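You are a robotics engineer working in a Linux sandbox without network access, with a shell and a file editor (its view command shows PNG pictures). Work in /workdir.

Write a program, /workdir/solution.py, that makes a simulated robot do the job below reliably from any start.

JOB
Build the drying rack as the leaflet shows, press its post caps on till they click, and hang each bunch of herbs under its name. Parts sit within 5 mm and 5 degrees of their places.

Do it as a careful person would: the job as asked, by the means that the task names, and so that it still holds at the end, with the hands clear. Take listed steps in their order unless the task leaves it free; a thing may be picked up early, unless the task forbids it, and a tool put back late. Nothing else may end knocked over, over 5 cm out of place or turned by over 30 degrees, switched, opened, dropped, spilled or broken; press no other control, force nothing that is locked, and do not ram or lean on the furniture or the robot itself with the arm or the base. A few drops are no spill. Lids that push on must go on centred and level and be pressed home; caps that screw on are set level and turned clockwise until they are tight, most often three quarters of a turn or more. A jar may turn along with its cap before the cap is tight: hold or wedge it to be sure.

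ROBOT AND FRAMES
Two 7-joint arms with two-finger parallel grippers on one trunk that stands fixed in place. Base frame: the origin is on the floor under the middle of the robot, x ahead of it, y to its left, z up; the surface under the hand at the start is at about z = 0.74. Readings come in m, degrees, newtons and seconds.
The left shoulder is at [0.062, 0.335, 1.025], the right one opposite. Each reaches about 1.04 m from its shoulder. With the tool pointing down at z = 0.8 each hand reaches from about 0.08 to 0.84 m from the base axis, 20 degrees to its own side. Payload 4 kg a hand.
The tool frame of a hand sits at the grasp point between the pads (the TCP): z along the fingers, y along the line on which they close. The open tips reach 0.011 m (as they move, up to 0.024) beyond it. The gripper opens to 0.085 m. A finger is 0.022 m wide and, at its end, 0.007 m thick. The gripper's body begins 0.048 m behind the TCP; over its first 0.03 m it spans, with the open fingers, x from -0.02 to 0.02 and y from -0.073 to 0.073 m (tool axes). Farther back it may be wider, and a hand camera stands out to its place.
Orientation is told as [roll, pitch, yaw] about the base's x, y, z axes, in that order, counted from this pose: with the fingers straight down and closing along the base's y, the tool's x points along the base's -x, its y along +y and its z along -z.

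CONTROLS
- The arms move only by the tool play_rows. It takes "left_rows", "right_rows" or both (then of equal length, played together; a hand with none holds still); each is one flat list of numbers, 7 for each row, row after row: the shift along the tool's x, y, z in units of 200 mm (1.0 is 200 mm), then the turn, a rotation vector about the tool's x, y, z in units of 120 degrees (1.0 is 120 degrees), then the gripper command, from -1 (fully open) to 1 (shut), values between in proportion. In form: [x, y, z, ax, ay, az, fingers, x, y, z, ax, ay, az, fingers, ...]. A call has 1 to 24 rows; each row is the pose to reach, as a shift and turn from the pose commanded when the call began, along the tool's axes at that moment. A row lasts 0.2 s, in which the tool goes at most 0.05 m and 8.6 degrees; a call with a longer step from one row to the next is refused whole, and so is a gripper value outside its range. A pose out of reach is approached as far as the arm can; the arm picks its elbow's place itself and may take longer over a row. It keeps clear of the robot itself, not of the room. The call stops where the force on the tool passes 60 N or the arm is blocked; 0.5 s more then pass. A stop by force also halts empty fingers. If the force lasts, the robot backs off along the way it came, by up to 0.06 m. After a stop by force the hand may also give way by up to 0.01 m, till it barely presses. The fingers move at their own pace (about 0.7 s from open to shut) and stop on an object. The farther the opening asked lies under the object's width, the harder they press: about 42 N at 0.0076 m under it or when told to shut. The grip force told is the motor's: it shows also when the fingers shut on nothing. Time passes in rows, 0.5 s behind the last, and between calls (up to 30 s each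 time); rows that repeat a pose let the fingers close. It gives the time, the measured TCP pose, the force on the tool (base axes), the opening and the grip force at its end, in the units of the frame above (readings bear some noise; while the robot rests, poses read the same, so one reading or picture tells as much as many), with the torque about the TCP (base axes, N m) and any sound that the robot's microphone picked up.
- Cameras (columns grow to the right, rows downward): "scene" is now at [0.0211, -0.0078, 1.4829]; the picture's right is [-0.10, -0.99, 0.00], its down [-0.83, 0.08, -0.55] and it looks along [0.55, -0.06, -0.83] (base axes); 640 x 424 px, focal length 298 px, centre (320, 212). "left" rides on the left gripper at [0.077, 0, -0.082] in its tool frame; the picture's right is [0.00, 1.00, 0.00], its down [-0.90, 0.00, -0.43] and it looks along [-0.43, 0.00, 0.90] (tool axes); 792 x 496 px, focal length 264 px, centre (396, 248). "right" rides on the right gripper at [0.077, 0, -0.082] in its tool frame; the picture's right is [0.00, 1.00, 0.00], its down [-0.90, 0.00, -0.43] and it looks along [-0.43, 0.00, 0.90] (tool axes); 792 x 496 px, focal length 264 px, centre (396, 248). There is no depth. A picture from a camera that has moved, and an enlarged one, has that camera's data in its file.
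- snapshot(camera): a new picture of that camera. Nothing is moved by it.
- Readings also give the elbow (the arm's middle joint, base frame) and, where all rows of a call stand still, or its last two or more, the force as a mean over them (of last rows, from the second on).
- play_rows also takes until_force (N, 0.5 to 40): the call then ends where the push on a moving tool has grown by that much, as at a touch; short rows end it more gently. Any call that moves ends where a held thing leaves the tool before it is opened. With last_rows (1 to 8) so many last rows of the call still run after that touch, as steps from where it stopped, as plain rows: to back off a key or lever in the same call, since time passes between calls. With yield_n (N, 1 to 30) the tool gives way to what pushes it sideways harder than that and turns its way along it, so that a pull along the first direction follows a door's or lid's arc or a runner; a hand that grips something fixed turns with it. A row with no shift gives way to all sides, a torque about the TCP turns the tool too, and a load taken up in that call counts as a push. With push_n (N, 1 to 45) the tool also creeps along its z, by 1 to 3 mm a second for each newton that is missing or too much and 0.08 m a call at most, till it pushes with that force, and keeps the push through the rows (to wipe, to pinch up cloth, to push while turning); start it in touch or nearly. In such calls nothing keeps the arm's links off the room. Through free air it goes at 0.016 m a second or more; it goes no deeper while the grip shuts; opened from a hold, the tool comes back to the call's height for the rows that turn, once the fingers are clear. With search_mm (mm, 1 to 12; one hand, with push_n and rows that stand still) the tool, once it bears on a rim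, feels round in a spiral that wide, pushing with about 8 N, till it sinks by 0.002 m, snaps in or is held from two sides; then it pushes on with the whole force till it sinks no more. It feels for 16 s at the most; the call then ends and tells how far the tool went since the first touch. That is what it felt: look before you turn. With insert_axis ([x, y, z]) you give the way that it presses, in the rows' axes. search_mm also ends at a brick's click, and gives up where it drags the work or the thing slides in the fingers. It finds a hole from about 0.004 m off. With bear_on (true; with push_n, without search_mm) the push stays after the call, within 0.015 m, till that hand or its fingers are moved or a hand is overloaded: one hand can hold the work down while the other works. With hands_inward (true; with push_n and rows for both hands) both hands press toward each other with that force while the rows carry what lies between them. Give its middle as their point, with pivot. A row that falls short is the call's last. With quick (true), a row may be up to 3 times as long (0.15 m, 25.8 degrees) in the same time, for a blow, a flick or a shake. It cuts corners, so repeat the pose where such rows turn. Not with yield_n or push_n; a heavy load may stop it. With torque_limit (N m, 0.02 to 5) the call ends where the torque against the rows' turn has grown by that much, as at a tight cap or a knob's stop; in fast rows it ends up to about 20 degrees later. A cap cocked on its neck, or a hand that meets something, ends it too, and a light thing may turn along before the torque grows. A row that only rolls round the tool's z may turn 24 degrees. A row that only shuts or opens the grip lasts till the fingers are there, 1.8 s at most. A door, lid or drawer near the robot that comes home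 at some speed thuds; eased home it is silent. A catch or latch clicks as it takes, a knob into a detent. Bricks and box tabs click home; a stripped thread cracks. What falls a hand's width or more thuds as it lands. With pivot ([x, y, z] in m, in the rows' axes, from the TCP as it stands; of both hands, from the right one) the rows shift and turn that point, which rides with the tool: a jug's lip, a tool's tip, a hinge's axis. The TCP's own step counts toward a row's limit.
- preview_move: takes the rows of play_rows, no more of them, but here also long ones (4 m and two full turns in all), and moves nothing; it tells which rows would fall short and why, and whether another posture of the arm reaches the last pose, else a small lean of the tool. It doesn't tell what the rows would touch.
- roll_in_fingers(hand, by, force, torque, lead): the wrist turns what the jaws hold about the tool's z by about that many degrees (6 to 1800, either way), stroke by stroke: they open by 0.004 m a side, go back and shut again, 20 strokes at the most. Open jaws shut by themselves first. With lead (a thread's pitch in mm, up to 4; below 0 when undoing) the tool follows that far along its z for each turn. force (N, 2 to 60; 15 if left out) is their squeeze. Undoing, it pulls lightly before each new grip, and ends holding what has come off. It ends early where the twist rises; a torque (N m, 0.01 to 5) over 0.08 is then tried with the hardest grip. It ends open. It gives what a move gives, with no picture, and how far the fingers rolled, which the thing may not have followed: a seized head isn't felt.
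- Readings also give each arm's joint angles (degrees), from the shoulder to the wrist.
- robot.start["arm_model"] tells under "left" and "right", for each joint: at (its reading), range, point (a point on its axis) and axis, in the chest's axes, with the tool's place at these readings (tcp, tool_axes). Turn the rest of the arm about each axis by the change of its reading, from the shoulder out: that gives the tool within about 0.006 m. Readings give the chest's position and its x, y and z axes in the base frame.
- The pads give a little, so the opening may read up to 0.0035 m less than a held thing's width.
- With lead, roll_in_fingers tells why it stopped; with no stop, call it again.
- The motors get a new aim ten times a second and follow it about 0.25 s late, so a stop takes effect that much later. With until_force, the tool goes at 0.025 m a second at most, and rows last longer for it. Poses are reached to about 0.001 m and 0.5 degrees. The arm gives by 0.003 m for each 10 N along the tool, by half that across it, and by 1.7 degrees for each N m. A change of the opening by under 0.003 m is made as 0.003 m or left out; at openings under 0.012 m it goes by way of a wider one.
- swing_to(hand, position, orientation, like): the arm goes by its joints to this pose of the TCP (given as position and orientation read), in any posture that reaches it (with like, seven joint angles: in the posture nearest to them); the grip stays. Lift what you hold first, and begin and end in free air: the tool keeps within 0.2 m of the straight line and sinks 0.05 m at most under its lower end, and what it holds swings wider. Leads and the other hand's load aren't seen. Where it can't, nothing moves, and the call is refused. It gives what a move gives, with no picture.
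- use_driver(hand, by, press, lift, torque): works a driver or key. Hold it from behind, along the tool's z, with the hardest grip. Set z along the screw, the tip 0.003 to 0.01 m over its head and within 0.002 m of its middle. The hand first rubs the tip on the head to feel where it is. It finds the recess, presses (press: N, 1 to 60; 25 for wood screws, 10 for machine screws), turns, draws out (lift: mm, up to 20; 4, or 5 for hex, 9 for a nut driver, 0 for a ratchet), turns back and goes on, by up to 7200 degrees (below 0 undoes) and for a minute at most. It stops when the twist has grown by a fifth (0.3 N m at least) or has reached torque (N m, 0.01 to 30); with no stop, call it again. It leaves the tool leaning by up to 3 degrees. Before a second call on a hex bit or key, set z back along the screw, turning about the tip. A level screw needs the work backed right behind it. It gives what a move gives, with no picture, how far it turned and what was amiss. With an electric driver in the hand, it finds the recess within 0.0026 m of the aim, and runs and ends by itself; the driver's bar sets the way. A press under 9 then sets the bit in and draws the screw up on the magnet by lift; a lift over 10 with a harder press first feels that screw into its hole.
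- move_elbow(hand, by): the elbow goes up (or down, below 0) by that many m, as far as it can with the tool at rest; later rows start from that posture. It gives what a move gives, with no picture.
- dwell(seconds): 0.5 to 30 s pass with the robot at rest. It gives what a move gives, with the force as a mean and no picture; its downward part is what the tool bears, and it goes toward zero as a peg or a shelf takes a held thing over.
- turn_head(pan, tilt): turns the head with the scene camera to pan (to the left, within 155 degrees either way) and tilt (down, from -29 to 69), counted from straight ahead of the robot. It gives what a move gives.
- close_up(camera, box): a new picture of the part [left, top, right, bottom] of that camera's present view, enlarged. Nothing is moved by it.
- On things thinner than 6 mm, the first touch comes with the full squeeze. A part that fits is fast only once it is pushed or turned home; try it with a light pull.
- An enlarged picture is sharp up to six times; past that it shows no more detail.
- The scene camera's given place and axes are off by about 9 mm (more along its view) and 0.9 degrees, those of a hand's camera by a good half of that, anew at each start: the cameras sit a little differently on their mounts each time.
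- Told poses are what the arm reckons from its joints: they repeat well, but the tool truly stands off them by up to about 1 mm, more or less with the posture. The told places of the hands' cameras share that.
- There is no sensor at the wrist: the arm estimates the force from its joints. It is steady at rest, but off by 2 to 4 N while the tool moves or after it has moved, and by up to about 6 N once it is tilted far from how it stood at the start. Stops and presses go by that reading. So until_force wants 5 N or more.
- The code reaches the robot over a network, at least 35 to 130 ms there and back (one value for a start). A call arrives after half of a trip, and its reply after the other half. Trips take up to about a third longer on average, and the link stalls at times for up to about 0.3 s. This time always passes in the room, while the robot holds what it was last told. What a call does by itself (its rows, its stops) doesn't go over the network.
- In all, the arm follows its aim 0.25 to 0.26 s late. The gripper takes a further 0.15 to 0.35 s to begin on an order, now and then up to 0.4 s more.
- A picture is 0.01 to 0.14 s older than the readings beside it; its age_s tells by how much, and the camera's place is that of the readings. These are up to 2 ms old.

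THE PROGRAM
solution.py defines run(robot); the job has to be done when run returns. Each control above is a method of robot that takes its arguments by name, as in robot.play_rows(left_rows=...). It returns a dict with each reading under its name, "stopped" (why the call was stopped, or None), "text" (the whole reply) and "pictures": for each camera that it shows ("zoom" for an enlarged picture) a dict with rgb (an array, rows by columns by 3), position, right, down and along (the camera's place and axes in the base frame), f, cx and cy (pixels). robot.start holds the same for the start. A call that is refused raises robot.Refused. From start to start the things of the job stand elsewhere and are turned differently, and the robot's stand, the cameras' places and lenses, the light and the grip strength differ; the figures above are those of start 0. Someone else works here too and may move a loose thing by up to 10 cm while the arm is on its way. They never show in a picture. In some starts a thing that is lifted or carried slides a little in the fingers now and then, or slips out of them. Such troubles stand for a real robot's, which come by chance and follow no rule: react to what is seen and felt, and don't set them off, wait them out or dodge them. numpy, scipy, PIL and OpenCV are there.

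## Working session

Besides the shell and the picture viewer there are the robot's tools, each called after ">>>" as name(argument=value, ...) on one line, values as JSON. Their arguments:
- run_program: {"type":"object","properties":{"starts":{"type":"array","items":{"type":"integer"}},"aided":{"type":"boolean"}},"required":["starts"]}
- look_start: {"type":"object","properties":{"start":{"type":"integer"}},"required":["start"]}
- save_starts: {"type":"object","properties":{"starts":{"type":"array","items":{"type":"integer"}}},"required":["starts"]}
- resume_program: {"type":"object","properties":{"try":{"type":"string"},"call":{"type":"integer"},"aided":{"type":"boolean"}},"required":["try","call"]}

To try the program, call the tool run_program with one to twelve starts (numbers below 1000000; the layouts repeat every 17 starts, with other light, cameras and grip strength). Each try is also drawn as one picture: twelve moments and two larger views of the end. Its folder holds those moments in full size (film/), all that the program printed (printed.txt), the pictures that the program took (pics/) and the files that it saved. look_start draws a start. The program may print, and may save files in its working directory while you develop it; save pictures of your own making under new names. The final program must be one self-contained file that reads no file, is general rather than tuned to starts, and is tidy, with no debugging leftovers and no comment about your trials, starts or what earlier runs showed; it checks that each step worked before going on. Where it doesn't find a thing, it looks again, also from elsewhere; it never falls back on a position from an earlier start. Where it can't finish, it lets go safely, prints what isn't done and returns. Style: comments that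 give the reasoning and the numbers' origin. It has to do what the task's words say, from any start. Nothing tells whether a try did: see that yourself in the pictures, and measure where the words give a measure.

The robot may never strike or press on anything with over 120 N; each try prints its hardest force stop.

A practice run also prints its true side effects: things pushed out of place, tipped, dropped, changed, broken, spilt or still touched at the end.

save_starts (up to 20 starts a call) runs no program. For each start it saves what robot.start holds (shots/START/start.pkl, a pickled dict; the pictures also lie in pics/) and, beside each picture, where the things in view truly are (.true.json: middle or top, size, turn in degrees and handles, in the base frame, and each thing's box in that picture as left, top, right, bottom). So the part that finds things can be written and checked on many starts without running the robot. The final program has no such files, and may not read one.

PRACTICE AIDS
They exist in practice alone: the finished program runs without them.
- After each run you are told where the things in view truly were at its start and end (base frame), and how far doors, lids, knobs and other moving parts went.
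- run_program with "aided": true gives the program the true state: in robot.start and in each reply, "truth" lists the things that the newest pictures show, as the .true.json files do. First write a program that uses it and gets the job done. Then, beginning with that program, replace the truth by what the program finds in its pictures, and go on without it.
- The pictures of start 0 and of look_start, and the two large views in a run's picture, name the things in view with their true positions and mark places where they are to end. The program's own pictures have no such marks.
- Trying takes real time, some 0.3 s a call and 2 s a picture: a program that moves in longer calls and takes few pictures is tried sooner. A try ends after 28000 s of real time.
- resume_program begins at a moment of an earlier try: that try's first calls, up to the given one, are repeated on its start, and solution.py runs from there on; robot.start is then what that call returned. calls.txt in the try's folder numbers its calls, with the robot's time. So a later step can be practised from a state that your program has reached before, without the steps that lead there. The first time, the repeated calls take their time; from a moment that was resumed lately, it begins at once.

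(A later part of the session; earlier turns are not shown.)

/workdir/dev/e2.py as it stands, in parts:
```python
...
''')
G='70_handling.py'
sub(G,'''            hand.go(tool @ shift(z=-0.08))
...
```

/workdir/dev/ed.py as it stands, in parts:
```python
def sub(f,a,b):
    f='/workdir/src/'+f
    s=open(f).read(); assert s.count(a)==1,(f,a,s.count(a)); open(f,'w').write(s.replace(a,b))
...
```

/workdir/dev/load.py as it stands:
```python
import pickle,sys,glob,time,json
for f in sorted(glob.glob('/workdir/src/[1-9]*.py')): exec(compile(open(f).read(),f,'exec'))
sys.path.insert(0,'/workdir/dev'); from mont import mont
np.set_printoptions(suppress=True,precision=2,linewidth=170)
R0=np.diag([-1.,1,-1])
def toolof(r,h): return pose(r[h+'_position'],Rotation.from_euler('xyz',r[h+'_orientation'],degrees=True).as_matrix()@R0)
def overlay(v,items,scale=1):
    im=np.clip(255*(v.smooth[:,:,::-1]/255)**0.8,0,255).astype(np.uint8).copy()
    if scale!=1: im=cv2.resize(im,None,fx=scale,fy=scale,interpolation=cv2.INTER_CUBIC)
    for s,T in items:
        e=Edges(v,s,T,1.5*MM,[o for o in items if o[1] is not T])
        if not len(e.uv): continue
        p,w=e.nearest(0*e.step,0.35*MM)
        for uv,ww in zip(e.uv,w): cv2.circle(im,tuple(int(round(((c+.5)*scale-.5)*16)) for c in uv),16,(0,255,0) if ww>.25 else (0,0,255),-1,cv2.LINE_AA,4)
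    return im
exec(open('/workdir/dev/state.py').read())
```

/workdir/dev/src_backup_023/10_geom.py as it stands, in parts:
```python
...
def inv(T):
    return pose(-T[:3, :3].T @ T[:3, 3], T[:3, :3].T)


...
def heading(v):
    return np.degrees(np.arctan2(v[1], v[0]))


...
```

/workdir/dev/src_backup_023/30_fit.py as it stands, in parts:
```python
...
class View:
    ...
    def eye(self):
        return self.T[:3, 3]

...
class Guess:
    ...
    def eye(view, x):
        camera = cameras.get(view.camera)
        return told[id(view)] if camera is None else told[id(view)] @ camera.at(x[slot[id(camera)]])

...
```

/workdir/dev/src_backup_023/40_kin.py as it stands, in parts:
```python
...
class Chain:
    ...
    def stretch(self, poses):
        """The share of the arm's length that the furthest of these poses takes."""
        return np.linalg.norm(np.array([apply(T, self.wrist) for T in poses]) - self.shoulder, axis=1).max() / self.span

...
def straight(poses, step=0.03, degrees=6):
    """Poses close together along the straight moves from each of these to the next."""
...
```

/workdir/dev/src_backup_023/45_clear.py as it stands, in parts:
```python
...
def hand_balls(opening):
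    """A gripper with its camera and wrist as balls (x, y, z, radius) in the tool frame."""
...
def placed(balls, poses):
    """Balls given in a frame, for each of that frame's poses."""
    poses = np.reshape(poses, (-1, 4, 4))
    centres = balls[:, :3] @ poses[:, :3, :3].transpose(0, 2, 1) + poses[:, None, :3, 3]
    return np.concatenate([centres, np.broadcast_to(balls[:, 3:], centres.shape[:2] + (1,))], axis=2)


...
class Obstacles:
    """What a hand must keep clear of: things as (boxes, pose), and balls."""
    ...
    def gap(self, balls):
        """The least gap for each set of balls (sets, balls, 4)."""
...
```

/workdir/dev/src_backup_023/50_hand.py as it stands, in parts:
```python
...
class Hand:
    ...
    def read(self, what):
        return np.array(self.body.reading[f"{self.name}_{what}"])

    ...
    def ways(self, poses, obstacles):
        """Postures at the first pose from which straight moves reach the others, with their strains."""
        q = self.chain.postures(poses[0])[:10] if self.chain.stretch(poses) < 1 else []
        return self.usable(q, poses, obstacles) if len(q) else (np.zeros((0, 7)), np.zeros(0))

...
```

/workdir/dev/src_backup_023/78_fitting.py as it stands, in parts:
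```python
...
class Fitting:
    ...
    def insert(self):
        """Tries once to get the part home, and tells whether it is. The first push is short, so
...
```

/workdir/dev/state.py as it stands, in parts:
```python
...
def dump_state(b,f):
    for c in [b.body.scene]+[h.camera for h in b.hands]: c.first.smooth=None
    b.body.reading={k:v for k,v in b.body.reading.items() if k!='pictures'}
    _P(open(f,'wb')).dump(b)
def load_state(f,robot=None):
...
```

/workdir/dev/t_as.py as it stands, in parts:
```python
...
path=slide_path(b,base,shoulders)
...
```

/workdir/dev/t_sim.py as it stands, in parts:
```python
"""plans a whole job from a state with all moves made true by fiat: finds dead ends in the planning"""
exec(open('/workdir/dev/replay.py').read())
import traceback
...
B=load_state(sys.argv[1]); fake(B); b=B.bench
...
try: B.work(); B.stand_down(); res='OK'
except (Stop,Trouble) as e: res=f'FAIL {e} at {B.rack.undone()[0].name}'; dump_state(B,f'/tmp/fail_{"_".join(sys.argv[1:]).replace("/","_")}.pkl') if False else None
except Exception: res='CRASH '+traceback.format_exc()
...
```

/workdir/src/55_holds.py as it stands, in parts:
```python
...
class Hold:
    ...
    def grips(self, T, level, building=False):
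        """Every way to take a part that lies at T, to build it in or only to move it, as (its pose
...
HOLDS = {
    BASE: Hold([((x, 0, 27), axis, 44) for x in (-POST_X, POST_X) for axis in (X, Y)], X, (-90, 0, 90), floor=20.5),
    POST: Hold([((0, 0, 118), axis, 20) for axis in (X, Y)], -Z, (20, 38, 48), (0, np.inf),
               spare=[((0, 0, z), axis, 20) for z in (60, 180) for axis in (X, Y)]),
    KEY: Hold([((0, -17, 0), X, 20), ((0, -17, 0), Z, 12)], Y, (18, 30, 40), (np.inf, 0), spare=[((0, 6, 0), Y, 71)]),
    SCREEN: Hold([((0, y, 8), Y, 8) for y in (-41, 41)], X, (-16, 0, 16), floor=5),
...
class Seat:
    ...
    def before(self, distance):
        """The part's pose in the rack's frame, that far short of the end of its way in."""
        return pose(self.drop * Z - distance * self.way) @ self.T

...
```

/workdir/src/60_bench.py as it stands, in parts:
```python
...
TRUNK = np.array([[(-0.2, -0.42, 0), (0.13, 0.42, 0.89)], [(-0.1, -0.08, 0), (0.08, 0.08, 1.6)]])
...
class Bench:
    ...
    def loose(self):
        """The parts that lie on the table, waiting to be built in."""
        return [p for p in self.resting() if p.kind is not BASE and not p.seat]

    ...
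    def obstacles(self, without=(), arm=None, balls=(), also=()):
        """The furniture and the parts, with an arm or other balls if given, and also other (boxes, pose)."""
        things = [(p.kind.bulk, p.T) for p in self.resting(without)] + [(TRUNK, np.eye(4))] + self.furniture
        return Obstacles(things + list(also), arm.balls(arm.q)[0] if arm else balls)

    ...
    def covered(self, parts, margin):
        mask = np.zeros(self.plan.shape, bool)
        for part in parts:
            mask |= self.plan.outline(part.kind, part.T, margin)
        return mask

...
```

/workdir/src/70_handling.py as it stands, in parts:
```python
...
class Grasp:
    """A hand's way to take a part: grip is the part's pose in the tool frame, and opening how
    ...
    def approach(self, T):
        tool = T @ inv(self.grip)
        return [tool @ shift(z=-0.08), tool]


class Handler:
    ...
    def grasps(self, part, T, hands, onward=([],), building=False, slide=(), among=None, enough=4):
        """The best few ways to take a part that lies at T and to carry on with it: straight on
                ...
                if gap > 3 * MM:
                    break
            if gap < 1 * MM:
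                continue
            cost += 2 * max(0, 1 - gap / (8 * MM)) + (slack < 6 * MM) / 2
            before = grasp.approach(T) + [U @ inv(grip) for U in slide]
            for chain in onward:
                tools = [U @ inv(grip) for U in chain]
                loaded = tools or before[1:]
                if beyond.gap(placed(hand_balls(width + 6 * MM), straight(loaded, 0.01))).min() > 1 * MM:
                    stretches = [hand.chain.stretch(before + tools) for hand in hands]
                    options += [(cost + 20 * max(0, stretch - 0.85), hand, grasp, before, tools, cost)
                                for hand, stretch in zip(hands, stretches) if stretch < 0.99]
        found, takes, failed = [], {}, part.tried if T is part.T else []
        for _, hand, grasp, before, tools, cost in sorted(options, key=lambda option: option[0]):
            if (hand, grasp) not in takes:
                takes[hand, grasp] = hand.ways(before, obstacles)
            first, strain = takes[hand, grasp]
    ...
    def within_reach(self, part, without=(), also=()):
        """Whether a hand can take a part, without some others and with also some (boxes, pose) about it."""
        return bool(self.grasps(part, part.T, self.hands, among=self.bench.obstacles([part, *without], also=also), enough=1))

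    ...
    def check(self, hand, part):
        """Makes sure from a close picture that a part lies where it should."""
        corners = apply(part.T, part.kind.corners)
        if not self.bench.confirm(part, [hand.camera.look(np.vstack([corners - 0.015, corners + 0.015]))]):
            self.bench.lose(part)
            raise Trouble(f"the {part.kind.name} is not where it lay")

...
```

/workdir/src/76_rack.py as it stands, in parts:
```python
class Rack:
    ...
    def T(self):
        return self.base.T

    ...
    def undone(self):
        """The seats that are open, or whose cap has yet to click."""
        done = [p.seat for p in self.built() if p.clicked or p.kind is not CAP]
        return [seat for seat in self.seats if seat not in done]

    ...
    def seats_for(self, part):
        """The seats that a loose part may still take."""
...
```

```bash
cd /workdir && python3 - <<'E'
import sys; sys.path.insert(0,'/workdir/dev')
s=open('dev/t_sim.py').read()
s=s.replace("; dump_state(B,f'/tmp/fail_{\"_\".join(sys.argv[1:]).replace(\"/\",\"_\")}.pkl') if False else None","; B.body.robot=None; dump_state(B,f'/tmp/fail_{sys.argv[2] if len(sys.argv)>2 else 0}.pkl')")
open('dev/t_sim.py','w').write(s)
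E
grep -n dump_state dev/t_sim.py; (python3 dev/t_sim.py runs/023_start36/state_76.pkl 203 3 | head -1 & python3 dev/t_sim.py runs/023_start39/state_49.pkl 206 3 | head -1; wait;  python3 dev/t_sim.py runs/025_start63/state_32.pkl 13 2 | head -1); cat dev/t_as.py; cat src/45_clear.py src/40_kin.py
```

```text
59:except (Stop,Trouble) as e: res=f'FAIL {e} at {B.rack.undone()[0].name}'; B.body.robot=None; dump_state(B,f'/tmp/fail_{sys.argv[2] if len(sys.argv)>2 else 0}.pkl')
== runs/023_start39/state_49.pkl 206 3 FAIL  at the bunch for peg 5 23 s
== runs/023_start36/state_76.pkl 203 3 FAIL  at the upper right key 28 s
== runs/025_start63/state_32.pkl 13 2 FAIL  at the bunch for peg 1 45 s
exec(open('/workdir/dev/replay.py').read())
B=load_state(sys.argv[1]); b=B.bench; base=B.rack.base
shoulders=[h.chain.shoulder for h in B.hands]
path=slide_path(b,base,shoulders)
swept=np.any([b.plan.outline(BASE,T,2*MM) for T in straight(path,0.01,3)],axis=0)
s2=swept|b.plan.outline(BASE,path[-1],0.02)
img=np.zeros(b.plan.shape+(3,),np.uint8); img[b.top]=(90,60,30); img[s2]=(40,90,40); img[swept]=(40,130,40)
for p in b.parts: img[b.covered([p],0)]=(200,200,200) if not (b.covered([p],0)&s2).any() else (0,0,255)
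in_way=[p for p in b.resting([base]) if (b.covered([p],0)&s2).any()]
part=min(in_way,key=lambda p:p.kind is RAIL)
B.rack.reserve(path[-1])
fp=B.free_places(part,s2); print(len(fp))
for T in fp: 
    i=np.rint(b.plan.index(apply(T,part.kind.middle))).astype(int); img[i[0],i[1]]=(0,255,255)
cv2.imwrite('pics/m.png',cv2.resize(img[::-1,::-1],None,fx=2.5,fy=2.5,interpolation=cv2.INTER_NEAREST))
seats=B.rack.seats_for(part); onward=B.rack.ways_in(seats[0],path[-1]); later=B.rack.seats.index(seats[-1])
print('take only',[(g.hand.name,round(g.cost,1)) for g in B.grasps(part,part.T,B.hands)])
tried=[]
for T in fp:
    if any(stride(T,U,0.06,20)<1 for U in tried): continue
    tried.append(T)
    g=B.grasps(part,part.T,B.free_hands(),[[shift(z=0.05)@T,T]],enough=2)
    a=B.grasps(part,T,B.hands,onward,True,later=later,enough=2)
    print(apply(T,part.kind.middle),round(heading(T[:,0])),[(x.hand.name,round(x.cost,1)) for x in g[:1]],[(x.hand.name,round(x.cost,1)) for x in a[:1]])
    if len(tried)>30: break
# ---------------------------------------------------------------- keeping clear

def hand_balls(opening):
    """A gripper with its camera and wrist as balls (x, y, z, radius) in the tool frame."""
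    y, z = opening / 2 / MM, tip_reach(opening) / MM
    balls = [(0, 0, -92, 42), (0, 0, -130, 47), (0, 0, -175, 50), (0, 0, -220, 50), (0, 0, -265, 52),
             (77, 0, -90, 24), (50, 0, -112, 26), (-45, 0, -100, 22)]
    for s in (-1, 1):
        balls += [(x, s * (y + 3.8), z - back, 3.8) for x in (-7.2, 0, 7.2) for back in (3.8, 13, 22, 31)]
        balls += [(x, s * (y + 9.7), z - back, 3.8) for x in (-3.5, 3.5) for back in (8.5, 17, 26, 34)]
        balls += [(0, s * (y + 14), z - 47, 14), (60, s * 25, -155, 33), (0, s * 22, -68, 22)]
        balls += [(x, s * (0.6 * y + 34), -62, 15) for x in (-6, 6)]
    return np.array(balls) * MM


def placed(balls, poses):
    """Balls given in a frame, for each of that frame's poses."""
    poses = np.reshape(poses, (-1, 4, 4))
    centres = balls[:, :3] @ poses[:, :3, :3].transpose(0, 2, 1) + poses[:, None, :3, 3]
    return np.concatenate([centres, np.broadcast_to(balls[:, 3:], centres.shape[:2] + (1,))], axis=2)


def behind(balls, points, eye):
    """Which points the balls hide from eye."""
    far, near = np.linalg.norm(points - eye, axis=1), np.linalg.norm(balls[:, :3] - eye, axis=1)
    cone = np.sqrt(np.maximum(0, 1 - (balls[:, 3] / near) ** 2)).astype(np.float32)
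    cosines = unit(points - eye).astype(np.float32) @ unit(balls[:, :3] - eye).T.astype(np.float32)
    return ((cosines > cone) & (far[:, None] > near)).any(1)


class Obstacles:
    """What a hand must keep clear of: things as (boxes, pose), and balls."""

    FAR = 0.04  # wider gaps are not told apart

    def __init__(self, things, balls):
        boxes = [(apply(T, box.mean(0)), T[:3, :3], np.ptp(box, axis=0) / 2, 0) for some, T in things for box in some]
        boxes += [(ball[:3], np.eye(3), np.zeros(3), ball[3]) for ball in balls]
        self.centres, self.axes, self.halves, self.radii = map(np.array, zip(*boxes))
        self.sizes = np.linalg.norm(self.halves, axis=1) + self.radii

    def gap(self, balls):
        """The least gap for each set of balls (sets, balls, 4)."""
        flat = balls.reshape(-1, 4)
        b, o = np.nonzero(cdist(flat[:, :3], self.centres) < flat[:, 3:] + self.sizes + self.FAR)
        local = np.einsum("ni,nij->nj", flat[b, :3] - self.centres[o], self.axes[o])
        gaps = np.linalg.norm(np.maximum(np.abs(local) - self.halves[o], 0), axis=1) - flat[b, 3] - self.radii[o]
        least = np.full(len(balls), self.FAR)
        np.minimum.at(least, b // balls.shape[1], gaps)
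        return least


# ---------------------------------------------------------------- kinematics

class Chain:
    """One arm's joints, from robot.start["arm_model"]. Joint angles are in degrees, and all
    methods work on many postures at once."""

    def __init__(self, model, chest):
        self.rest = np.array(model["at"])
        self.low, self.high = np.array(model["range"]).T
        self.points = apply(chest, model["point"])
        self.axes = unit(np.array(model["axis"]) @ chest[:3, :3].T)
        self.tool = chest @ pose(model["tcp"], Rotation.from_matrix(np.array(model["tool_axes"]).T).as_matrix())
        self.cross = np.array([np.cross(np.eye(3), a) for a in self.axes])
        self.shoulder, self.wrist = self.points[1], apply(inv(self.tool), self.points[5])
        self.span = np.linalg.norm(np.diff(self.points[[1, 3, 5]], axis=0), axis=1).sum()

    def forward(self, q):
        """Tool poses, and each joint's point and axis."""
        q = np.radians(np.atleast_2d(q) - self.rest)
        R, t = np.tile(np.eye(3), (len(q), 1, 1)), np.zeros((len(q), 3))
        points, axes = np.zeros((2, len(q), 7, 3))
        for j, K in enumerate(self.cross):
            points[:, j], axes[:, j] = R @ self.points[j] + t, R @ self.axes[j]
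            R = R @ (np.eye(3) + np.sin(q[:, j, None, None]) * K + (1 - np.cos(q[:, j, None, None])) * (K @ K))
            t = points[:, j] - R @ self.points[j]
        T = np.tile(np.eye(4), (len(q), 1, 1))
        T[:, :3, :3], T[:, :3, 3] = R @ self.tool[:3, :3], R @ self.tool[:3, 3] + t
        return T, points, axes

    def solve(self, targets, q, steps=12):
        """Damped least squares from the postures q. Returns postures, and which of them arrive."""
        q = np.array(np.atleast_2d(q), float)
        targets = np.broadcast_to(targets, (len(q), 4, 4))
        lever = np.r_[1, 1, 1, 0.3, 0.3, 0.3]  # a turn counts at the hand's length
        for step in range(steps + 1):
            T, points, axes = self.forward(q)
            spin = Rotation.from_matrix(targets[:, :3, :3] @ T[:, :3, :3].transpose(0, 2, 1)).as_rotvec()
            error = np.hstack([targets[:, :3, 3] - T[:, :3, 3], spin]) * lever
            size = np.linalg.norm(error, axis=1)
            if step == steps or size.max() < 0.2 * MM:
                return q, size < 1 * MM
            J = np.concatenate([np.cross(axes, T[:, None, :3, 3] - points), axes], axis=2) * lever
            damping = (1e-4 + 0.1 * size ** 2)[:, None, None] * np.eye(6)
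            q += np.degrees(J @ np.linalg.solve(J.transpose(0, 2, 1) @ J + damping, error[..., None]))[..., 0]

    def strain(self, q):
        """How awkward postures are: near a joint's stop, arm stretched, wrist straight, or elbow
        low or turned in. Infinite within 4 degrees of a stop or 15 of a straight elbow."""
        q = np.atleast_2d(q)
        room = np.minimum(q - self.low, self.high - q)
        elbow = self.forward(q)[1][:, 3]
        cost = np.sum(np.maximum(0, 1 - room / (30, 30, 30, 20, 30, 25, 25)) ** 2, axis=1) * 3
        cost += np.maximum(0, 1 - q[:, 3] / 45) ** 2 * 6 + np.maximum(0, 1 - np.abs(q[:, 5]) / 25) ** 2
        cost += ((self.shoulder[2] + 0.42 - elbow[:, 2]) / 0.35) ** 2 + (q[:, 2] / 130) ** 2
        cost += (np.maximum(0, 0.2 - elbow[:, 1] * np.sign(self.shoulder[1])) / 0.2) ** 2
        return np.where((room.min(1) > 4) & (q[:, 3] > 15), cost, np.inf)

    def stretch(self, poses):
        """The share of the arm's length that the furthest of these poses takes."""
        return np.linalg.norm(np.array([apply(T, self.wrist) for T in poses]) - self.shoulder, axis=1).max() / self.span

    def postures(self, target):
        """Different postures that reach a pose, the easiest first."""
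        limits = (-70, 10, -60, 40, -150, -100, -170), (70, 80, 60, 120, 150, 100, 170)
        q, arrived = self.solve(target, np.random.default_rng(0).uniform(*limits, (60, 7)), 20)
        q = wrap(q)
        cost = np.where(arrived, self.strain(q), np.inf)
        kept = []
        for i in np.argsort(cost)[:np.isfinite(cost).sum()]:
            if all(np.abs(q[i] - k).max() > 12 for k in kept):
                kept.append(q[i])
        return np.array(kept).reshape(-1, 7)

    def trace(self, q, poses):
        """The postures (steps, starts, 7) through which the arm follows poses from each start q,
        and the greatest strain on each way. The arm moves its joints as little as it can."""
        steps, fine = [np.atleast_2d(q)], True
        for T in poses:
            q, arrived = self.solve(T, steps[-1], 5)
            fine &= arrived & (np.abs(q - steps[-1]).max(1) < 25)
            steps.append(q)
        steps = np.array(steps[1:])
        return steps, np.where(fine, self.strain(steps.reshape(-1, 7)).reshape(len(steps), -1).max(0), np.inf)


def stride(A, B, step, degrees):
    """How many steps of this length and turn lie between two poses."""
    distance, angle = apart(A, B)
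    return max(distance / step, angle / degrees)


def straight(poses, step=0.03, degrees=6):
    """Poses close together along the straight moves from each of these to the next."""
    filled = [poses[0]]
    for A, B in zip(poses, poses[1:]):
        count = int(stride(A, B, step, degrees)) + 1
        filled += [between(A, B, (i + 1) / count) for i in range(count)]
    return filled


def paced(poses, step, degrees):
    """Rows along poses, none longer than these steps, speeding up and slowing down over two
    rows. Each list is for one call, and repeats its last row so that the arm settles."""
    way = np.cumsum([0] + [stride(A, B, step, degrees) + 1e-9 for A, B in zip(poses, poses[1:])])
    calls = int(way[-1] / 20) + 1
    for part in range(calls):
        length = way[-1] / calls
        count = int(np.ceil(length)) + (2 if length > 2 else 1 if length > 0.3 else 0)
        speeds = np.minimum(np.minimum(np.arange(count) + 1, count - np.arange(count)), 3)
        marks = np.interp(length * (part + np.cumsum(speeds) / speeds.sum()), way, np.arange(len(poses)))
        index = np.minimum(marks.astype(int), len(poses) - 2)
        rows = [between(poses[i], poses[i + 1], mark - i) for i, mark in zip(index, marks)]
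        yield rows + rows[-1:]
```

```bash
cd /workdir && cat > dev/t_map.py <<'E'
"""map of a state and why the part for the next seat can't be had"""
exec(open('/workdir/dev/replay.py').read())
ims=[]
for f in sys.argv[1:]:
    B=load_state(f); b=B.bench; seat=B.rack.undone()[0]
    parts=[p for p in b.loose() if seat in B.rack.seats_for(p)]
    img=np.zeros(b.plan.shape+(3,),np.uint8); img[b.top]=(90,60,30)
    for p in b.parts: img[b.covered([p],0)]=(0,0,255) if p in parts else (200,200,200)
    ims.append(cv2.resize(img[::-1,::-1],None,fx=1.5,fy=1.5,interpolation=cv2.INTER_NEAREST))
    for p in parts:
        print(f,seat.name,p.middle,heading(p.T[:,2]),heading(p.T[:,1]),'reach',B.within_reach(p),'alone',bool(B.grasps(p,p.T,B.hands,among=b.obstacles(b.parts))),'nothing',bool(B.grasps(p,p.T,B.hands,among=Obstacles([(TRUNK,np.eye(4))],()))))
        G=list(HOLDS[p.kind].grips(p.T,b.level))
        print('  stretch',[round(min(h.chain.stretch([p.T@inv(g)]) for g,_,_ in G),3) for h in B.hands], 'rack',B.rack.T[:2,3])
w=max(i.shape[1] for i in ims)
cv2.imwrite('pics/m.png',np.vstack([np.pad(i,((0,6),(0,w-i.shape[1]),(0,0))) for i in ims]))
E
python3 dev/t_map.py /tmp/fail_203.pkl /tmp/fail_206.pkl /tmp/fail_13.pkl
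```

```text
/tmp/fail_203.pkl the upper right key [ 0.83 -0.46  0.75] -29.094156860976234 139.19711590453542 reach False alone False nothing False
  stretch [np.float64(1.212), np.float64(0.819)] rack [0.65 0.  ]
/tmp/fail_206.pkl the bunch for peg 5 [ 0.77 -0.1   0.75] -1.639474559830822 117.42745104573471 reach False alone True nothing True
  stretch [np.float64(0.887), np.float64(0.752)] rack [0.64 0.03]
/tmp/fail_13.pkl the bunch for peg 1 [ 0.74 -0.28  0.75] 4.092986802726606 126.65844152916544 reach False alone False nothing False
  stretch [np.float64(1.063), np.float64(0.637)] rack [0.59 0.09]
```

View /workdir/pics/m.png

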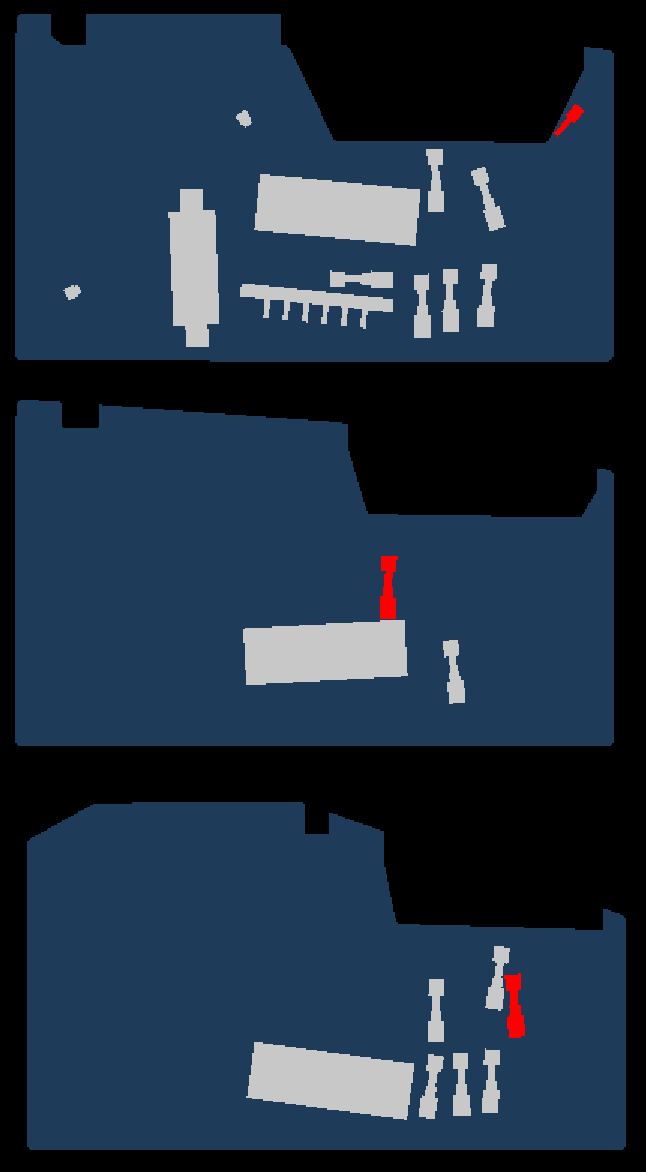

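```bash
cd /workdir && python3 - <<'E'
import sys; sys.path.insert(0,'/workdir/dev')
from ed import sub, cut
sub('70_handling.py','''                loaded = tools or before[1:]
                if beyond.gap(''','''                loaded = tools or before[2:]
                if not loaded or beyond.gap(''')
E
cat dev/ed.py; cat > dev/t_why.py <<'E'
exec(open('/workdir/dev/replay.py').read())
B=load_state(sys.argv[1]); b=B.bench; seat=B.rack.undone()[0]
p=[p for p in b.loose() if seat in B.rack.seats_for(p)][0]
ob=b.obstacles([p]); furn=b.obstacles(b.parts)
for g,w,c in HOLDS[p.kind].grips(p.T,b.level):
    gr=Grasp(None,g,w,w+0.006,0); ap=gr.approach(p.T)
    balls=placed(hand_balls(gr.opening),straight(ap,0.01))
    print(ap[1][:3,2],ap[1][:3,0],'gap',round(ob.gap(balls).min()*1e3),'furn',round(furn.gap(balls).min()*1e3),[(round(h.chain.stretch(ap),2),len(h.ways(ap,ob)[0]),len(h.ways(ap,furn)[0])) for h in B.hands])
E
python3 dev/t_why.py /tmp/fail_206.pkl | sed 's/np.float64//g'; python3 dev/t_map.py /tmp/fail_203.pkl /tmp/fail_206.pkl /tmp/fail_13.pkl
```

```text
def sub(f,a,b):
    f='/workdir/src/'+f
    s=open(f).read(); assert s.count(a)==1,(f,a,s.count(a)); open(f,'w').write(s.replace(a,b))
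def cut(f,a,b,new):
    f='/workdir/src/'+f; s=open(f).read(); assert s.count(a)==1,(a,s.count(a)); i=s.index(a); j=s.index(b,i) if b else len(s); open(f,'w').write(s[:i]+new+s[j:])
[ 0.71 -0.02 -0.71] [-0.71  0.02 -0.71] gap -48 furn 11 [((0.89), 0, 10), ((0.75), 0, 10)]
[ 0.61 -0.02 -0.79] [-0.79  0.02 -0.61] gap -48 furn 11 [((0.92), 0, 10), ((0.79), 0, 10)]
[ 0.5  -0.01 -0.87] [-0.87  0.02 -0.5 ] gap -52 furn 11 [((0.96), 0, 10), ((0.83), 0, 10)]
[ 0.38 -0.01 -0.92] [-0.92  0.03 -0.38] gap -34 furn 10 [((1.0), 0, 0), ((0.88), 0, 10)]
[ 0.26 -0.01 -0.97] [-0.97  0.03 -0.26] gap -24 furn 10 [((1.05), 0, 0), ((0.93), 0, 10)]
[ 0.13 -0.   -0.99] [-0.99  0.03 -0.13] gap -9 furn 10 [((1.1), 0, 0), ((0.99), 0, 10)]
[ 0. -0. -1.] [-1.    0.03 -0.  ] gap 1 furn 11 [((1.16), 0, 0), ((1.05), 0, 0)]
[-0.13  0.   -0.99] [-0.99  0.03  0.13] gap 10 furn 10 [((1.22), 0, 0), ((1.12), 0, 0)]
[-0.26  0.01 -0.97] [-0.97  0.03  0.26] gap 10 furn 10 [((1.28), 0, 0), ((1.19), 0, 0)]
[-0.38  0.01 -0.92] [-0.92  0.03  0.38] gap 10 furn 10 [((1.34), 0, 0), ((1.25), 0, 0)]
[-0.5   0.01 -0.87] [-0.87  0.02  0.5 ] gap 11 furn 11 [((1.4), 0, 0), ((1.31), 0, 0)]
[-0.61  0.02 -0.79] [-0.79  0.02  0.61] gap 3 furn 3 [((1.45), 0, 0), ((1.36), 0, 0)]
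[-0.71  0.02 -0.71] [-0.71  0.02  0.71] gap -43 furn -43 [((1.5), 0, 0), ((1.42), 0, 0)]
[-0.71  0.02 -0.71] [ 0.71 -0.02 -0.71] gap -43 furn -43 [((1.5), 0, 0), ((1.42), 0, 0)]
[-0.61  0.02 -0.79] [ 0.79 -0.02 -0.61] gap -18 furn -18 [((1.45), 0, 0), ((1.36), 0, 0)]
[-0.5   0.01 -0.87] [ 0.87 -0.02 -0.5 ] gap 8 furn 8 [((1.4), 0, 0), ((1.31), 0, 0)]
[-0.38  0.01 -0.92] [ 0.92 -0.03 -0.38] gap 10 furn 10 [((1.34), 0, 0), ((1.25), 0, 0)]
[-0.26  0.01 -0.97] [ 0.97 -0.03 -0.26] gap 10 furn 10 [((1.28), 0, 0), ((1.19), 0, 0)]
[-0.13  0.   -0.99] [ 0.99 -0.03 -0.13] gap 10 furn 10 [((1.22), 0, 0), ((1.12), 0, 0)]
[-0.  0. -1.] [ 1.   -0.03 -0.  ] gap 11 furn 11 [((1.16), 0, 0), ((1.05), 0, 0)]
[ 0.13 -0.   -0.99] [ 0.99 -0.03  0.13] gap 10 furn 10 [((1.1), 0, 0), ((0.99), 0, 10)]
[ 0.26 -0.01 -0.97] [ 0.97 -0.03  0.26] gap 4 furn 10 [((1.05), 0, 0), ((0.93), 0, 10)]
[ 0.38 -0.01 -0.92] [ 0.92 -0.03  0.38] gap -34 furn 10 [((1.0), 0, 0), ((0.88), 0, 10)]
[ 0.5  -0.01 -0.87] [ 0.87 -0.02  0.5 ] gap -52 furn 11 [((0.96), 0, 10), ((0.83), 0, 10)]
[ 0.61 -0.02 -0.79] [ 0.79 -0.02  0.61] gap -48 furn 11 [((0.92), 0, 10), ((0.79), 0, 10)]
[ 0.71 -0.02 -0.71] [ 0.71 -0.02  0.71] gap -48 furn 11 [((0.89), 0, 10), ((0.75), 0, 10)]
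/tmp/fail_203.pkl the upper right key [ 0.83 -0.46  0.75] -29.094156860976234 139.19711590453542 reach False alone False nothing True
  stretch [np.float64(1.212), np.float64(0.819)] rack [0.65 0.  ]
/tmp/fail_206.pkl the bunch for peg 5 [ 0.77 -0.1   0.75] -1.639474559830822 117.42745104573471 reach False alone True nothing True
  stretch [np.float64(0.887), np.float64(0.752)] rack [0.64 0.03]
/tmp/fail_13.pkl the bunch for peg 1 [ 0.74 -0.28  0.75] 4.092986802726606 126.65844152916544 reach False alone True nothing True
  stretch [np.float64(1.063), np.float64(0.637)] rack [0.59 0.09]
```

```bash
cd /workdir && for d in runs/01[6-9]* runs/020* runs/023* runs/025*; do echo "$d: $(grep -h "TROUBLE" $d/notes.txt | grep -E "not where|been moved|seemed" | sed 's/TROUBLE the //; s/ is not where it lay//' | head -4 | tr '\n' ';')"; done; ls runs/023_start34 | grep -v -E "fit_|state_"; head -30 runs/023_start34/calls.txt
```

```text
runs/016_start0: [79 167s] rack is not where it stood;[90 197s] rack is not where it stood;[116 256s] rack is not where it stood;[127 287s] rack is not where it stood;
runs/016_start1: [122 222s] key;[156 287s] key;[162 298s] key;[168 310s] key;
runs/016_start7: 
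runs/016_start9: [28 75s] base;[46 110s] base;[466 661s] key;
runs/017_start0: [313 665s] screen;[330 704s] screen;[345 740s] screen;[360 775s] screen;
runs/017_start1: [262 475s] key;[816 1596s] rack is not where it stood;
runs/017_start7: [321 630s] screen;[333 647s] screen;[345 665s] screen;[357 683s] screen;
runs/017_start9: [152 294s] key;[197 395s] key;[209 415s] key;[221 435s] key;
runs/018_start1: [130 260s] key;
runs/018_start2: 
runs/018_start3: 
runs/018_start4: [44 96s] rail;[74 167s] rack has been moved;[89 197s] rack is not where it stood;[144 352s] rack has been moved;
runs/019_start1: 
runs/019_start2: 
runs/019_start3: 
runs/019_start4: 
runs/020_start22: 
runs/020_start24: [28 72s] screen;[437 774s] cap;
runs/020_start26: [93 204s] post;
runs/020_start27: 
runs/020_start28: 
runs/020_start29: 
runs/020_start32: [494 871s] cap;
runs/020_start33: 
runs/023_start34: 
runs/023_start36: [51 122s] bunch;
runs/023_start39: [64 169s] rack has been moved;
runs/023_start40: [256 485s] rack has been moved;
runs/023_start42: 
runs/023_start47: [381 727s] rail;
runs/023_start48: [100 212s] post;[139 300s] post;[156 336s] post;
runs/023_start50: [274 523s] key;[431 792s] cap does not lie as it seemed to;
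runs/025_start39: 
runs/025_start48: 
runs/025_start52: 
runs/025_start54: 
runs/025_start55: 
runs/025_start58: 
runs/025_start60: 
runs/025_start61: 
runs/025_start62: 
runs/025_start63: 
runs/025_start66: 
runs/025_start67: 
calls.txt
film
film.png
log.pkl
notes.txt
pics
printed.txt
solution.py
1 1.2 s turn_head
2 1.2 s snapshot
3 4.5 s swing_to
4 5.5 s play_rows
5 5.5 s snapshot
6 7.8 s play_rows
7 7.8 s snapshot
8 11.5 s play_rows
9 15.1 s play_rows
10 15.1 s snapshot
11 18.8 s play_rows
12 22.3 s play_rows
13 22.4 s snapshot
14 43.6 s play_rows
15 47.3 s play_rows
16 50.8 s play_rows
17 50.9 s close_up
18 56.1 s swing_to
19 60.2 s swing_to
20 64.3 s swing_to
21 66.1 s swing_to
22 67.0 s play_rows
23 68.6 s play_rows
24 68.6 s snapshot
25 70.4 s play_rows
26 73.2 s play_rows
27 75.1 s play_rows
28 75.1 s snapshot
29 77.1 s play_rows
30 80.9 s play_rows
```

```bash
cd /workdir && python3 dev/t_sim.py runs/025_start63/state_32.pkl 13 2; cat src/35_find.py; tail -12 runs/025_start54/notes.txt
```

```text
== runs/025_start63/state_32.pkl 13 2 FAIL  at the bunch for peg 1 47 s
   moved key [ 0.57 -0.41  0.75] by -0.04,-0.03
   moved bunch [ 0.74 -0.18  0.75] by -0.01,-0.10
   path 21 [0.59 0.08] -97.91 ['rail']
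   path 22 [0.59 0.09] -97.91 []
   aside rail 6 4.84 [0.74 0.11 0.75]
   aside key 1 3.11 [ 0.51 -0.29  0.75]
   aside cap 12 5.27 [0.51 0.56 0.75]
   TROUBLE no hand can get at the bunch for peg 1
   TROUBLE no hand can get at the bunch for peg 1
   TROUBLE no hand can get at the bunch for peg 1
   TROUBLE no hand can get at the bunch for peg 1
   TROUBLE no hand can get at the bunch for peg 1
   TROUBLE no hand can get at the bunch for peg 1
   TROUBLE no hand can get at the bunch for peg 1
   TROUBLE no hand can get at the bunch for peg 1
# ---------------------------------------------------------------- finding parts on the table

TABLE = 0.74   # the height that the task gives; the survey refines it
LIKELY = 0.47  # parts in plain view score 0.6 to 0.95, and look-alikes under 0.45


def tones(view):
    """The picture as brightness, warmth (red over blue) and green, in logarithms and relative
    to the table, which cancels the light's strength and cast. The table's colour is the
    commonest one that a camera first sees at table height ahead of the robot."""
    if not hasattr(view, "tones"):
        r, g, b = np.log(view.smooth + 14).transpose(2, 0, 1)
        colour = np.dstack([(r + g + b) / 3, r - b, g - (r + b) / 2])
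        if view.camera.table is None:
            points = Plan((0.4, -0.5), (0.9, 0.5), 0.01).points(TABLE)
            sample = view.at(colour, view.project(points[view.shows(points)])[0])
            alike = cdist(sample[::10, 1:], sample[:, 1:]) < 0.06
            view.camera.table = np.median(sample[alike[alike.sum(1).argmax()]], axis=0)
        sample = colour[::3, ::3].reshape(-1, 3)
        sample = sample[sample[:, 0] > np.log(55)]  # the black fingers have no colour to speak of
        table = sample[np.abs(sample[:, 1:] - view.camera.table[1:]).max(1) < 0.06]
        view.tones = colour - (np.median(table, axis=0) if len(table) > 1000 else view.camera.table)
        # Shade moves the table's colour by up to 0.1; the palest flowers lie 0.3 from it.
        view.things = np.clip((np.hypot(view.tones[..., 1], 1.6 * view.tones[..., 2]) - 0.11) / 0.12, 0, 1)
        view.wood = np.clip((view.tones[..., 1] - 0.25) / 0.2, 0, 1)  # wood is 0.6 to 0.8 warmer
    return view.tones


def colours(views, points, shapes=(), of="tones"):
    """The tones (or the share of things other than bare table) at points, averaged over the
    views that show them; NaN where none does."""
    total, count = 0.0, np.zeros(len(points))
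    for view in views:
        tones(view)
        seen = view.shows(points)
        for shape, T in shapes:
            seen[seen] = ~hidden(shape.boxes, apply(inv(T), points[seen]), apply(inv(T), view.eye))
        weight = seen / np.sum((points - view.eye) ** 2, axis=1) ** 2  # near views are the sharper
        values = view.at(getattr(view, of), view.project(points)[0]).reshape(len(points), -1)
        total, count = total + weight[:, None] * values, count + weight
    return total / np.where(count > 0, count, np.nan)[:, None]


def average(values, otherwise):
    values = values[np.isfinite(values).all(1)]
    return values.mean(0) if len(values) >= 3 else np.full(values.shape[1], otherwise)


class Plan:
    """A grid over the table, seen from above: rows along x, columns along y."""

    def __init__(self, lo, hi, cell):
        self.lo, self.cell = np.array(lo[:2], float), cell
        self.shape = tuple(np.ceil((np.array(hi[:2]) - self.lo) / cell).astype(int) + 1)

    def point(self, index, z=0.0):
        index = np.asarray(index, float)
        return np.concatenate([self.lo + index * self.cell, np.full(index.shape[:-1] + (1,), z)], axis=-1)

    def points(self, z):
        return self.point(np.indices(self.shape).reshape(2, -1).T, z)

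    def index(self, points):
        return (np.asarray(points)[..., :2] - self.lo) / self.cell

    def footprint(self, boxes, T, margin=0.0):
        mask = np.zeros(self.shape, np.uint8)
        for lo, hi in boxes:
            corners = apply(T, list(itertools.product(*zip(lo - margin, hi + margin))))
            hull = cv2.convexHull(np.rint(16 * self.index(corners)[:, ::-1]).astype(np.int32))
            cv2.fillConvexPoly(mask, hull, 1, cv2.LINE_8, 4)
        return mask > 0

    def outline(self, kind, T, margin=0.0):
        return binary_fill_holes(self.footprint(kind.bulk, T, margin))


def hull(mask):
    outline = cv2.convexHull(np.argwhere(mask)[:, ::-1].astype(np.int32))
    return cv2.fillConvexPoly(np.zeros(mask.shape, np.uint8), outline, 1) > 0


def centred(kind, cell):
    """A grid about the origin that holds a part at any turn."""
    half = np.ceil((kind.length / 2 * 1.1 + 0.02) / cell) * cell
    return Plan((-half, -half), (half - cell / 2, half - cell / 2), cell)


def template(kind, T, cell):
    """A part's plan at T as weights: the part sums to 1, a band of table round it to -1."""
    plan = centred(kind, cell)
    inside = plan.footprint(kind.shape.boxes, T, -cell / 3)
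    filled = binary_fill_holes(plan.footprint(kind.bulk if kind is not BUNCH else kind.shape.boxes, T))
    gap = distance_transform_edt(~filled) * cell
    band = (gap > 3 * MM) & (gap < 11 * MM)
    return (inside / inside.sum() - band / band.sum()).astype(np.float32)


def candidates(kind, rest, plan, things, level, count):
    """The poses at which a part's plan best matches the map of things, which is NaN off the table."""
    off, things = binary_dilation(np.isnan(things), iterations=3), np.nan_to_num(things, nan=1.0)
    step = 3 if kind.length > 0.2 else 10
    best, yaws = np.full(plan.shape, -1.0, np.float32), np.zeros(plan.shape)
    for yaw in range(0, 360, step):
        score = cv2.filter2D(things, -1, template(kind, turn(Z, yaw) @ rest, plan.cell), borderType=cv2.BORDER_REPLICATE)
        yaws[score > best] = yaw
        best = np.maximum(best, score)
    found, best[off] = [], -1
    while len(found) < count and best.max() > 0.35:
        index = np.unravel_index(best.argmax(), best.shape)
        found.append(pose(plan.point(index, level)) @ turn(Z, yaws[index]))
        best[plan.outline(kind, found[-1] @ rest, 8 * MM)] = -1
        best[index] = -1
    return found


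def lying(kind, T, mm, degrees, height=0.7, tilt=0.15):
    """The guess for a part that lies on the table. A bunch has no flat face to lie level on."""
    height, tilt = (max(height, 2.0), 3.0) if kind is BUNCH else (height, tilt)
    return Guess(kind.shape, T, spread((mm, mm, height), (tilt, tilt, degrees)), pose(apply(T, kind.middle)))


def likeness(kind, T, views, others=()):
    """How well the pictures show this part lying at T, from 0 to 1: it must cover its place
    in its own tone, with bare table about it."""
    rng = np.random.default_rng(0)
    boxes = kind.shape.boxes
    sizes = np.cbrt(np.prod(boxes[:, 1] - boxes[:, 0], axis=1))  # so that pegs and tenons have a say
    picked = boxes[rng.choice(len(boxes), 300, p=sizes / sizes.sum())]
    inner = apply(T, picked[:, 0] + rng.uniform(0.15, 0.85, (300, 3)) * (picked[:, 1] - picked[:, 0]))
    corners = apply(T, kind.corners)
    plan = Plan(corners.min(0) - 0.012, corners.max(0) + 0.012, 2 * MM)
    gap = distance_transform_edt(~plan.outline(kind, T)) * plan.cell
    band = plan.point(np.argwhere((gap > 3 * MM) & (gap < 8 * MM)), corners[:, 2].min())
    cover = colours(views, inner, others, "things")
    if np.isfinite(cover).mean() < 0.25:
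        return 0.0
    about = colours(views, band, list(others) + [(kind.shape, T)], "things" if kind is BUNCH else "wood")
    bare = 1 - average(about, 1.0)[0]
    light, warmth, green = np.nanmedian(colours(views, inner, others), axis=0)
    # Walnut is 0.3 to 0.9 darker than the table, the pale wood about as bright. Glare may pale either.
    amiss = {"dark": sum((light > -0.1, warmth < 0.35, green > 0.03)), "light": sum((light < -0.3, warmth < 0.35)),
             "herb": 9 * (stems(T, views) < 0.06)}[kind.tone]
    return average(cover, 0.0)[0] * bare * 0.75 ** amiss


def patch(T, x, y, z):
    """Points that fill a box (ranges in mm) of a part at T."""
    return apply(T, np.array(list(itertools.product(*(np.linspace(*r, 6) for r in (x, y, z))))) * MM)


def stems(T, views):
    """How green a bunch at T is between its twine and its flowers."""
    return average(colours(views, patch(T, (-3, 3), (-3, 3), (-60, -42))), 0.0)[2]


def flowers(T, views):
    return average(colours(views, patch(T, (-9, 9), (-4, 4), (-100, -78))), 0.0)


def labels(T, views):
    return np.array([average(colours(views, patch(T, peg_x(i) + np.array([-15, 15]), (-6, 6), (RAIL_HEIGHT,) * 2)), 0.0)
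                     for i in range(6)])


def settle(kind, T, views, others, mm, **leeway):
    """A score from 0 to 1 for a part lying within some mm of T, and its fitted guess."""
    guess = lying(kind, T, mm, mm / 2 if kind.length > 0.2 else 10 if kind is CAP else 5, **leeway)
    fit([guess], views, others)
    return likeness(kind, guess.T, views, others) * (0.5 + 0.5 * guess.share), guess


def look_alikes(kind, T):
    """The poses that a part at T may be mistaken for, with T first: from afar a post's foot is
    hardly told from its top, or a cap's mouth from its dome or side."""
    middle = pose(apply(T, kind.middle))
    yaws = {POST: (0, 180), RAIL: (0, 180), CAP: range(0, 360, 30)}.get(kind, (0,))
    return [middle @ turn(Z, yaw) @ inv(middle) @ T for yaw in yaws]


def spot(kind, rests, views, plan, things, level, others, count):
    """The poses of up to count parts of a kind, the likeliest first. things is the map of what
    is still unexplained, and others are the (shape, pose) of the parts already known."""
    found = []
    for rest in rests:
        for place in candidates(kind, rest, plan, things, level, count + 2):
            tries = [settle(kind, T, views, others, 3.0) for T in look_alikes(kind, place @ rest)]
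            found.append(max(tries, key=lambda t: t[0]))
    note(kind.name, np.array(sorted((f[0] for f in found), reverse=True)))  # dev
    distinct = []
    for score, guess in sorted(found, key=lambda t: -t[0]):
        middle = apply(guess.T, kind.middle)
        # A long part that runs out of the pictures would match anywhere along its length.
        whole = np.any([view.shows(apply(guess.T, kind.corners)) for view in views], axis=0).mean() > 0.85
        if score > LIKELY and whole and all(np.linalg.norm(apply(U, kind.middle) - middle) > 0.02 for U in distinct):
            distinct.append(guess.T)
    return distinct[:count]


def reconcile(views, points):
    """For each hand's camera, the turn about its TCP that makes the views agree best on where
    among these points things lie. It is rough, but unlike edges it has no false rests."""
    cameras = list(dict.fromkeys(v.camera for v in views))
    seen = np.array([v.shows(points, 10) for v in views])
    blurred = [cv2.GaussianBlur(v.things, (0, 0), 2.5) for v in views]

    def turns(x):
        return {c: inv(c.on_tool) @ twist(np.r_[0, 0, 0, r]) @ c.on_tool for c, r in zip(cameras, x.reshape(-1, 3))}

    def mismatch(x):
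        maps = np.array([v.at(b, v.project(points, v.T @ turns(x)[v.camera])[0]) for v, b in zip(views, blurred)])
        return (maps - (maps * seen).sum(0) / np.maximum(seen.sum(0), 1))[seen]

    x, step = np.zeros(3 * len(cameras)), np.radians(0.2)
    for _ in range(8):
        J = np.array([mismatch(x + e) - mismatch(x - e) for e in step * np.eye(len(x))]).T / (2 * step)
        x -= np.linalg.lstsq(J, mismatch(x), rcond=None)[0]
    return turns(x)


def calibrate_on_pads(camera, views):
    """The shift of a hand's camera that lays the open pads where it sees them. Its place is told to
    about 3 mm across its view and 6 mm along it."""
    views = [copy.copy(view) for view in views if view.camera is camera]
    for view in views:
        view.T, view.blocked = camera.on_tool, unblocked
    shape, origin = pad_shape(camera.hand.width), np.eye(4)
    shifts = itertools.product((-5, 0, 5), (-5, 0, 5), (-14, -7, 0, 7, 14))
    tries = [Guess(shape, pose(camera.on_tool[:3, :3] @ s * MM), spread(2.5, 0), origin) for s in shifts]
    for pads in tries:
        fit([pads], views)
    pads = Guess(shape, max(tries, key=lambda guess: guess.score).T, spread(1, 0), origin)
    fit([pads], views)
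    note("pads", pads.share, pads.shown, pads.T[:3, 3] / MM)  # dev
    return inv(camera.on_tool) @ inv(pads.T) @ camera.on_tool


           ~~~~~~~~~^^^^^^^^^^^^^
  File "solution.py", line 1822, in take
    self.check(hand, part)
    ~~~~~~~~~~^^^^^^^^^^^^
  File "solution.py", line 1789, in check
    if not self.bench.confirm(part, [hand.camera.look(np.vstack([corners - 0.015, corners + 0.015]))]):
           ~~~~~~~~~~~~~~~~~~^^^^^^^^^^^^^^^^^^^^^^^^^^^^^^^^^^^^^^^^^^^^^^^^^^^^^^^^^^^^^^^^^^^^^^^^^
  File "solution.py", line 1609, in confirm
    tries += [settle(kind, shift(z=5 * MM) @ part.T, views, others, 3.0, height=4.0, tilt=2.0)] * (kind.length > 0.2)
             ~~~~~~~~~~~~~~~~~~~~~~~~~~~~~~~~~~~~~~~~~~~~~~~~~~~~~~~~~~~~~~~~~~~~~~~~~~~~~~~~~~~^~~~~~~~~~~~~~~~~~~~~
TypeError: can't multiply sequence by non-int of type 'numpy.bool'
```

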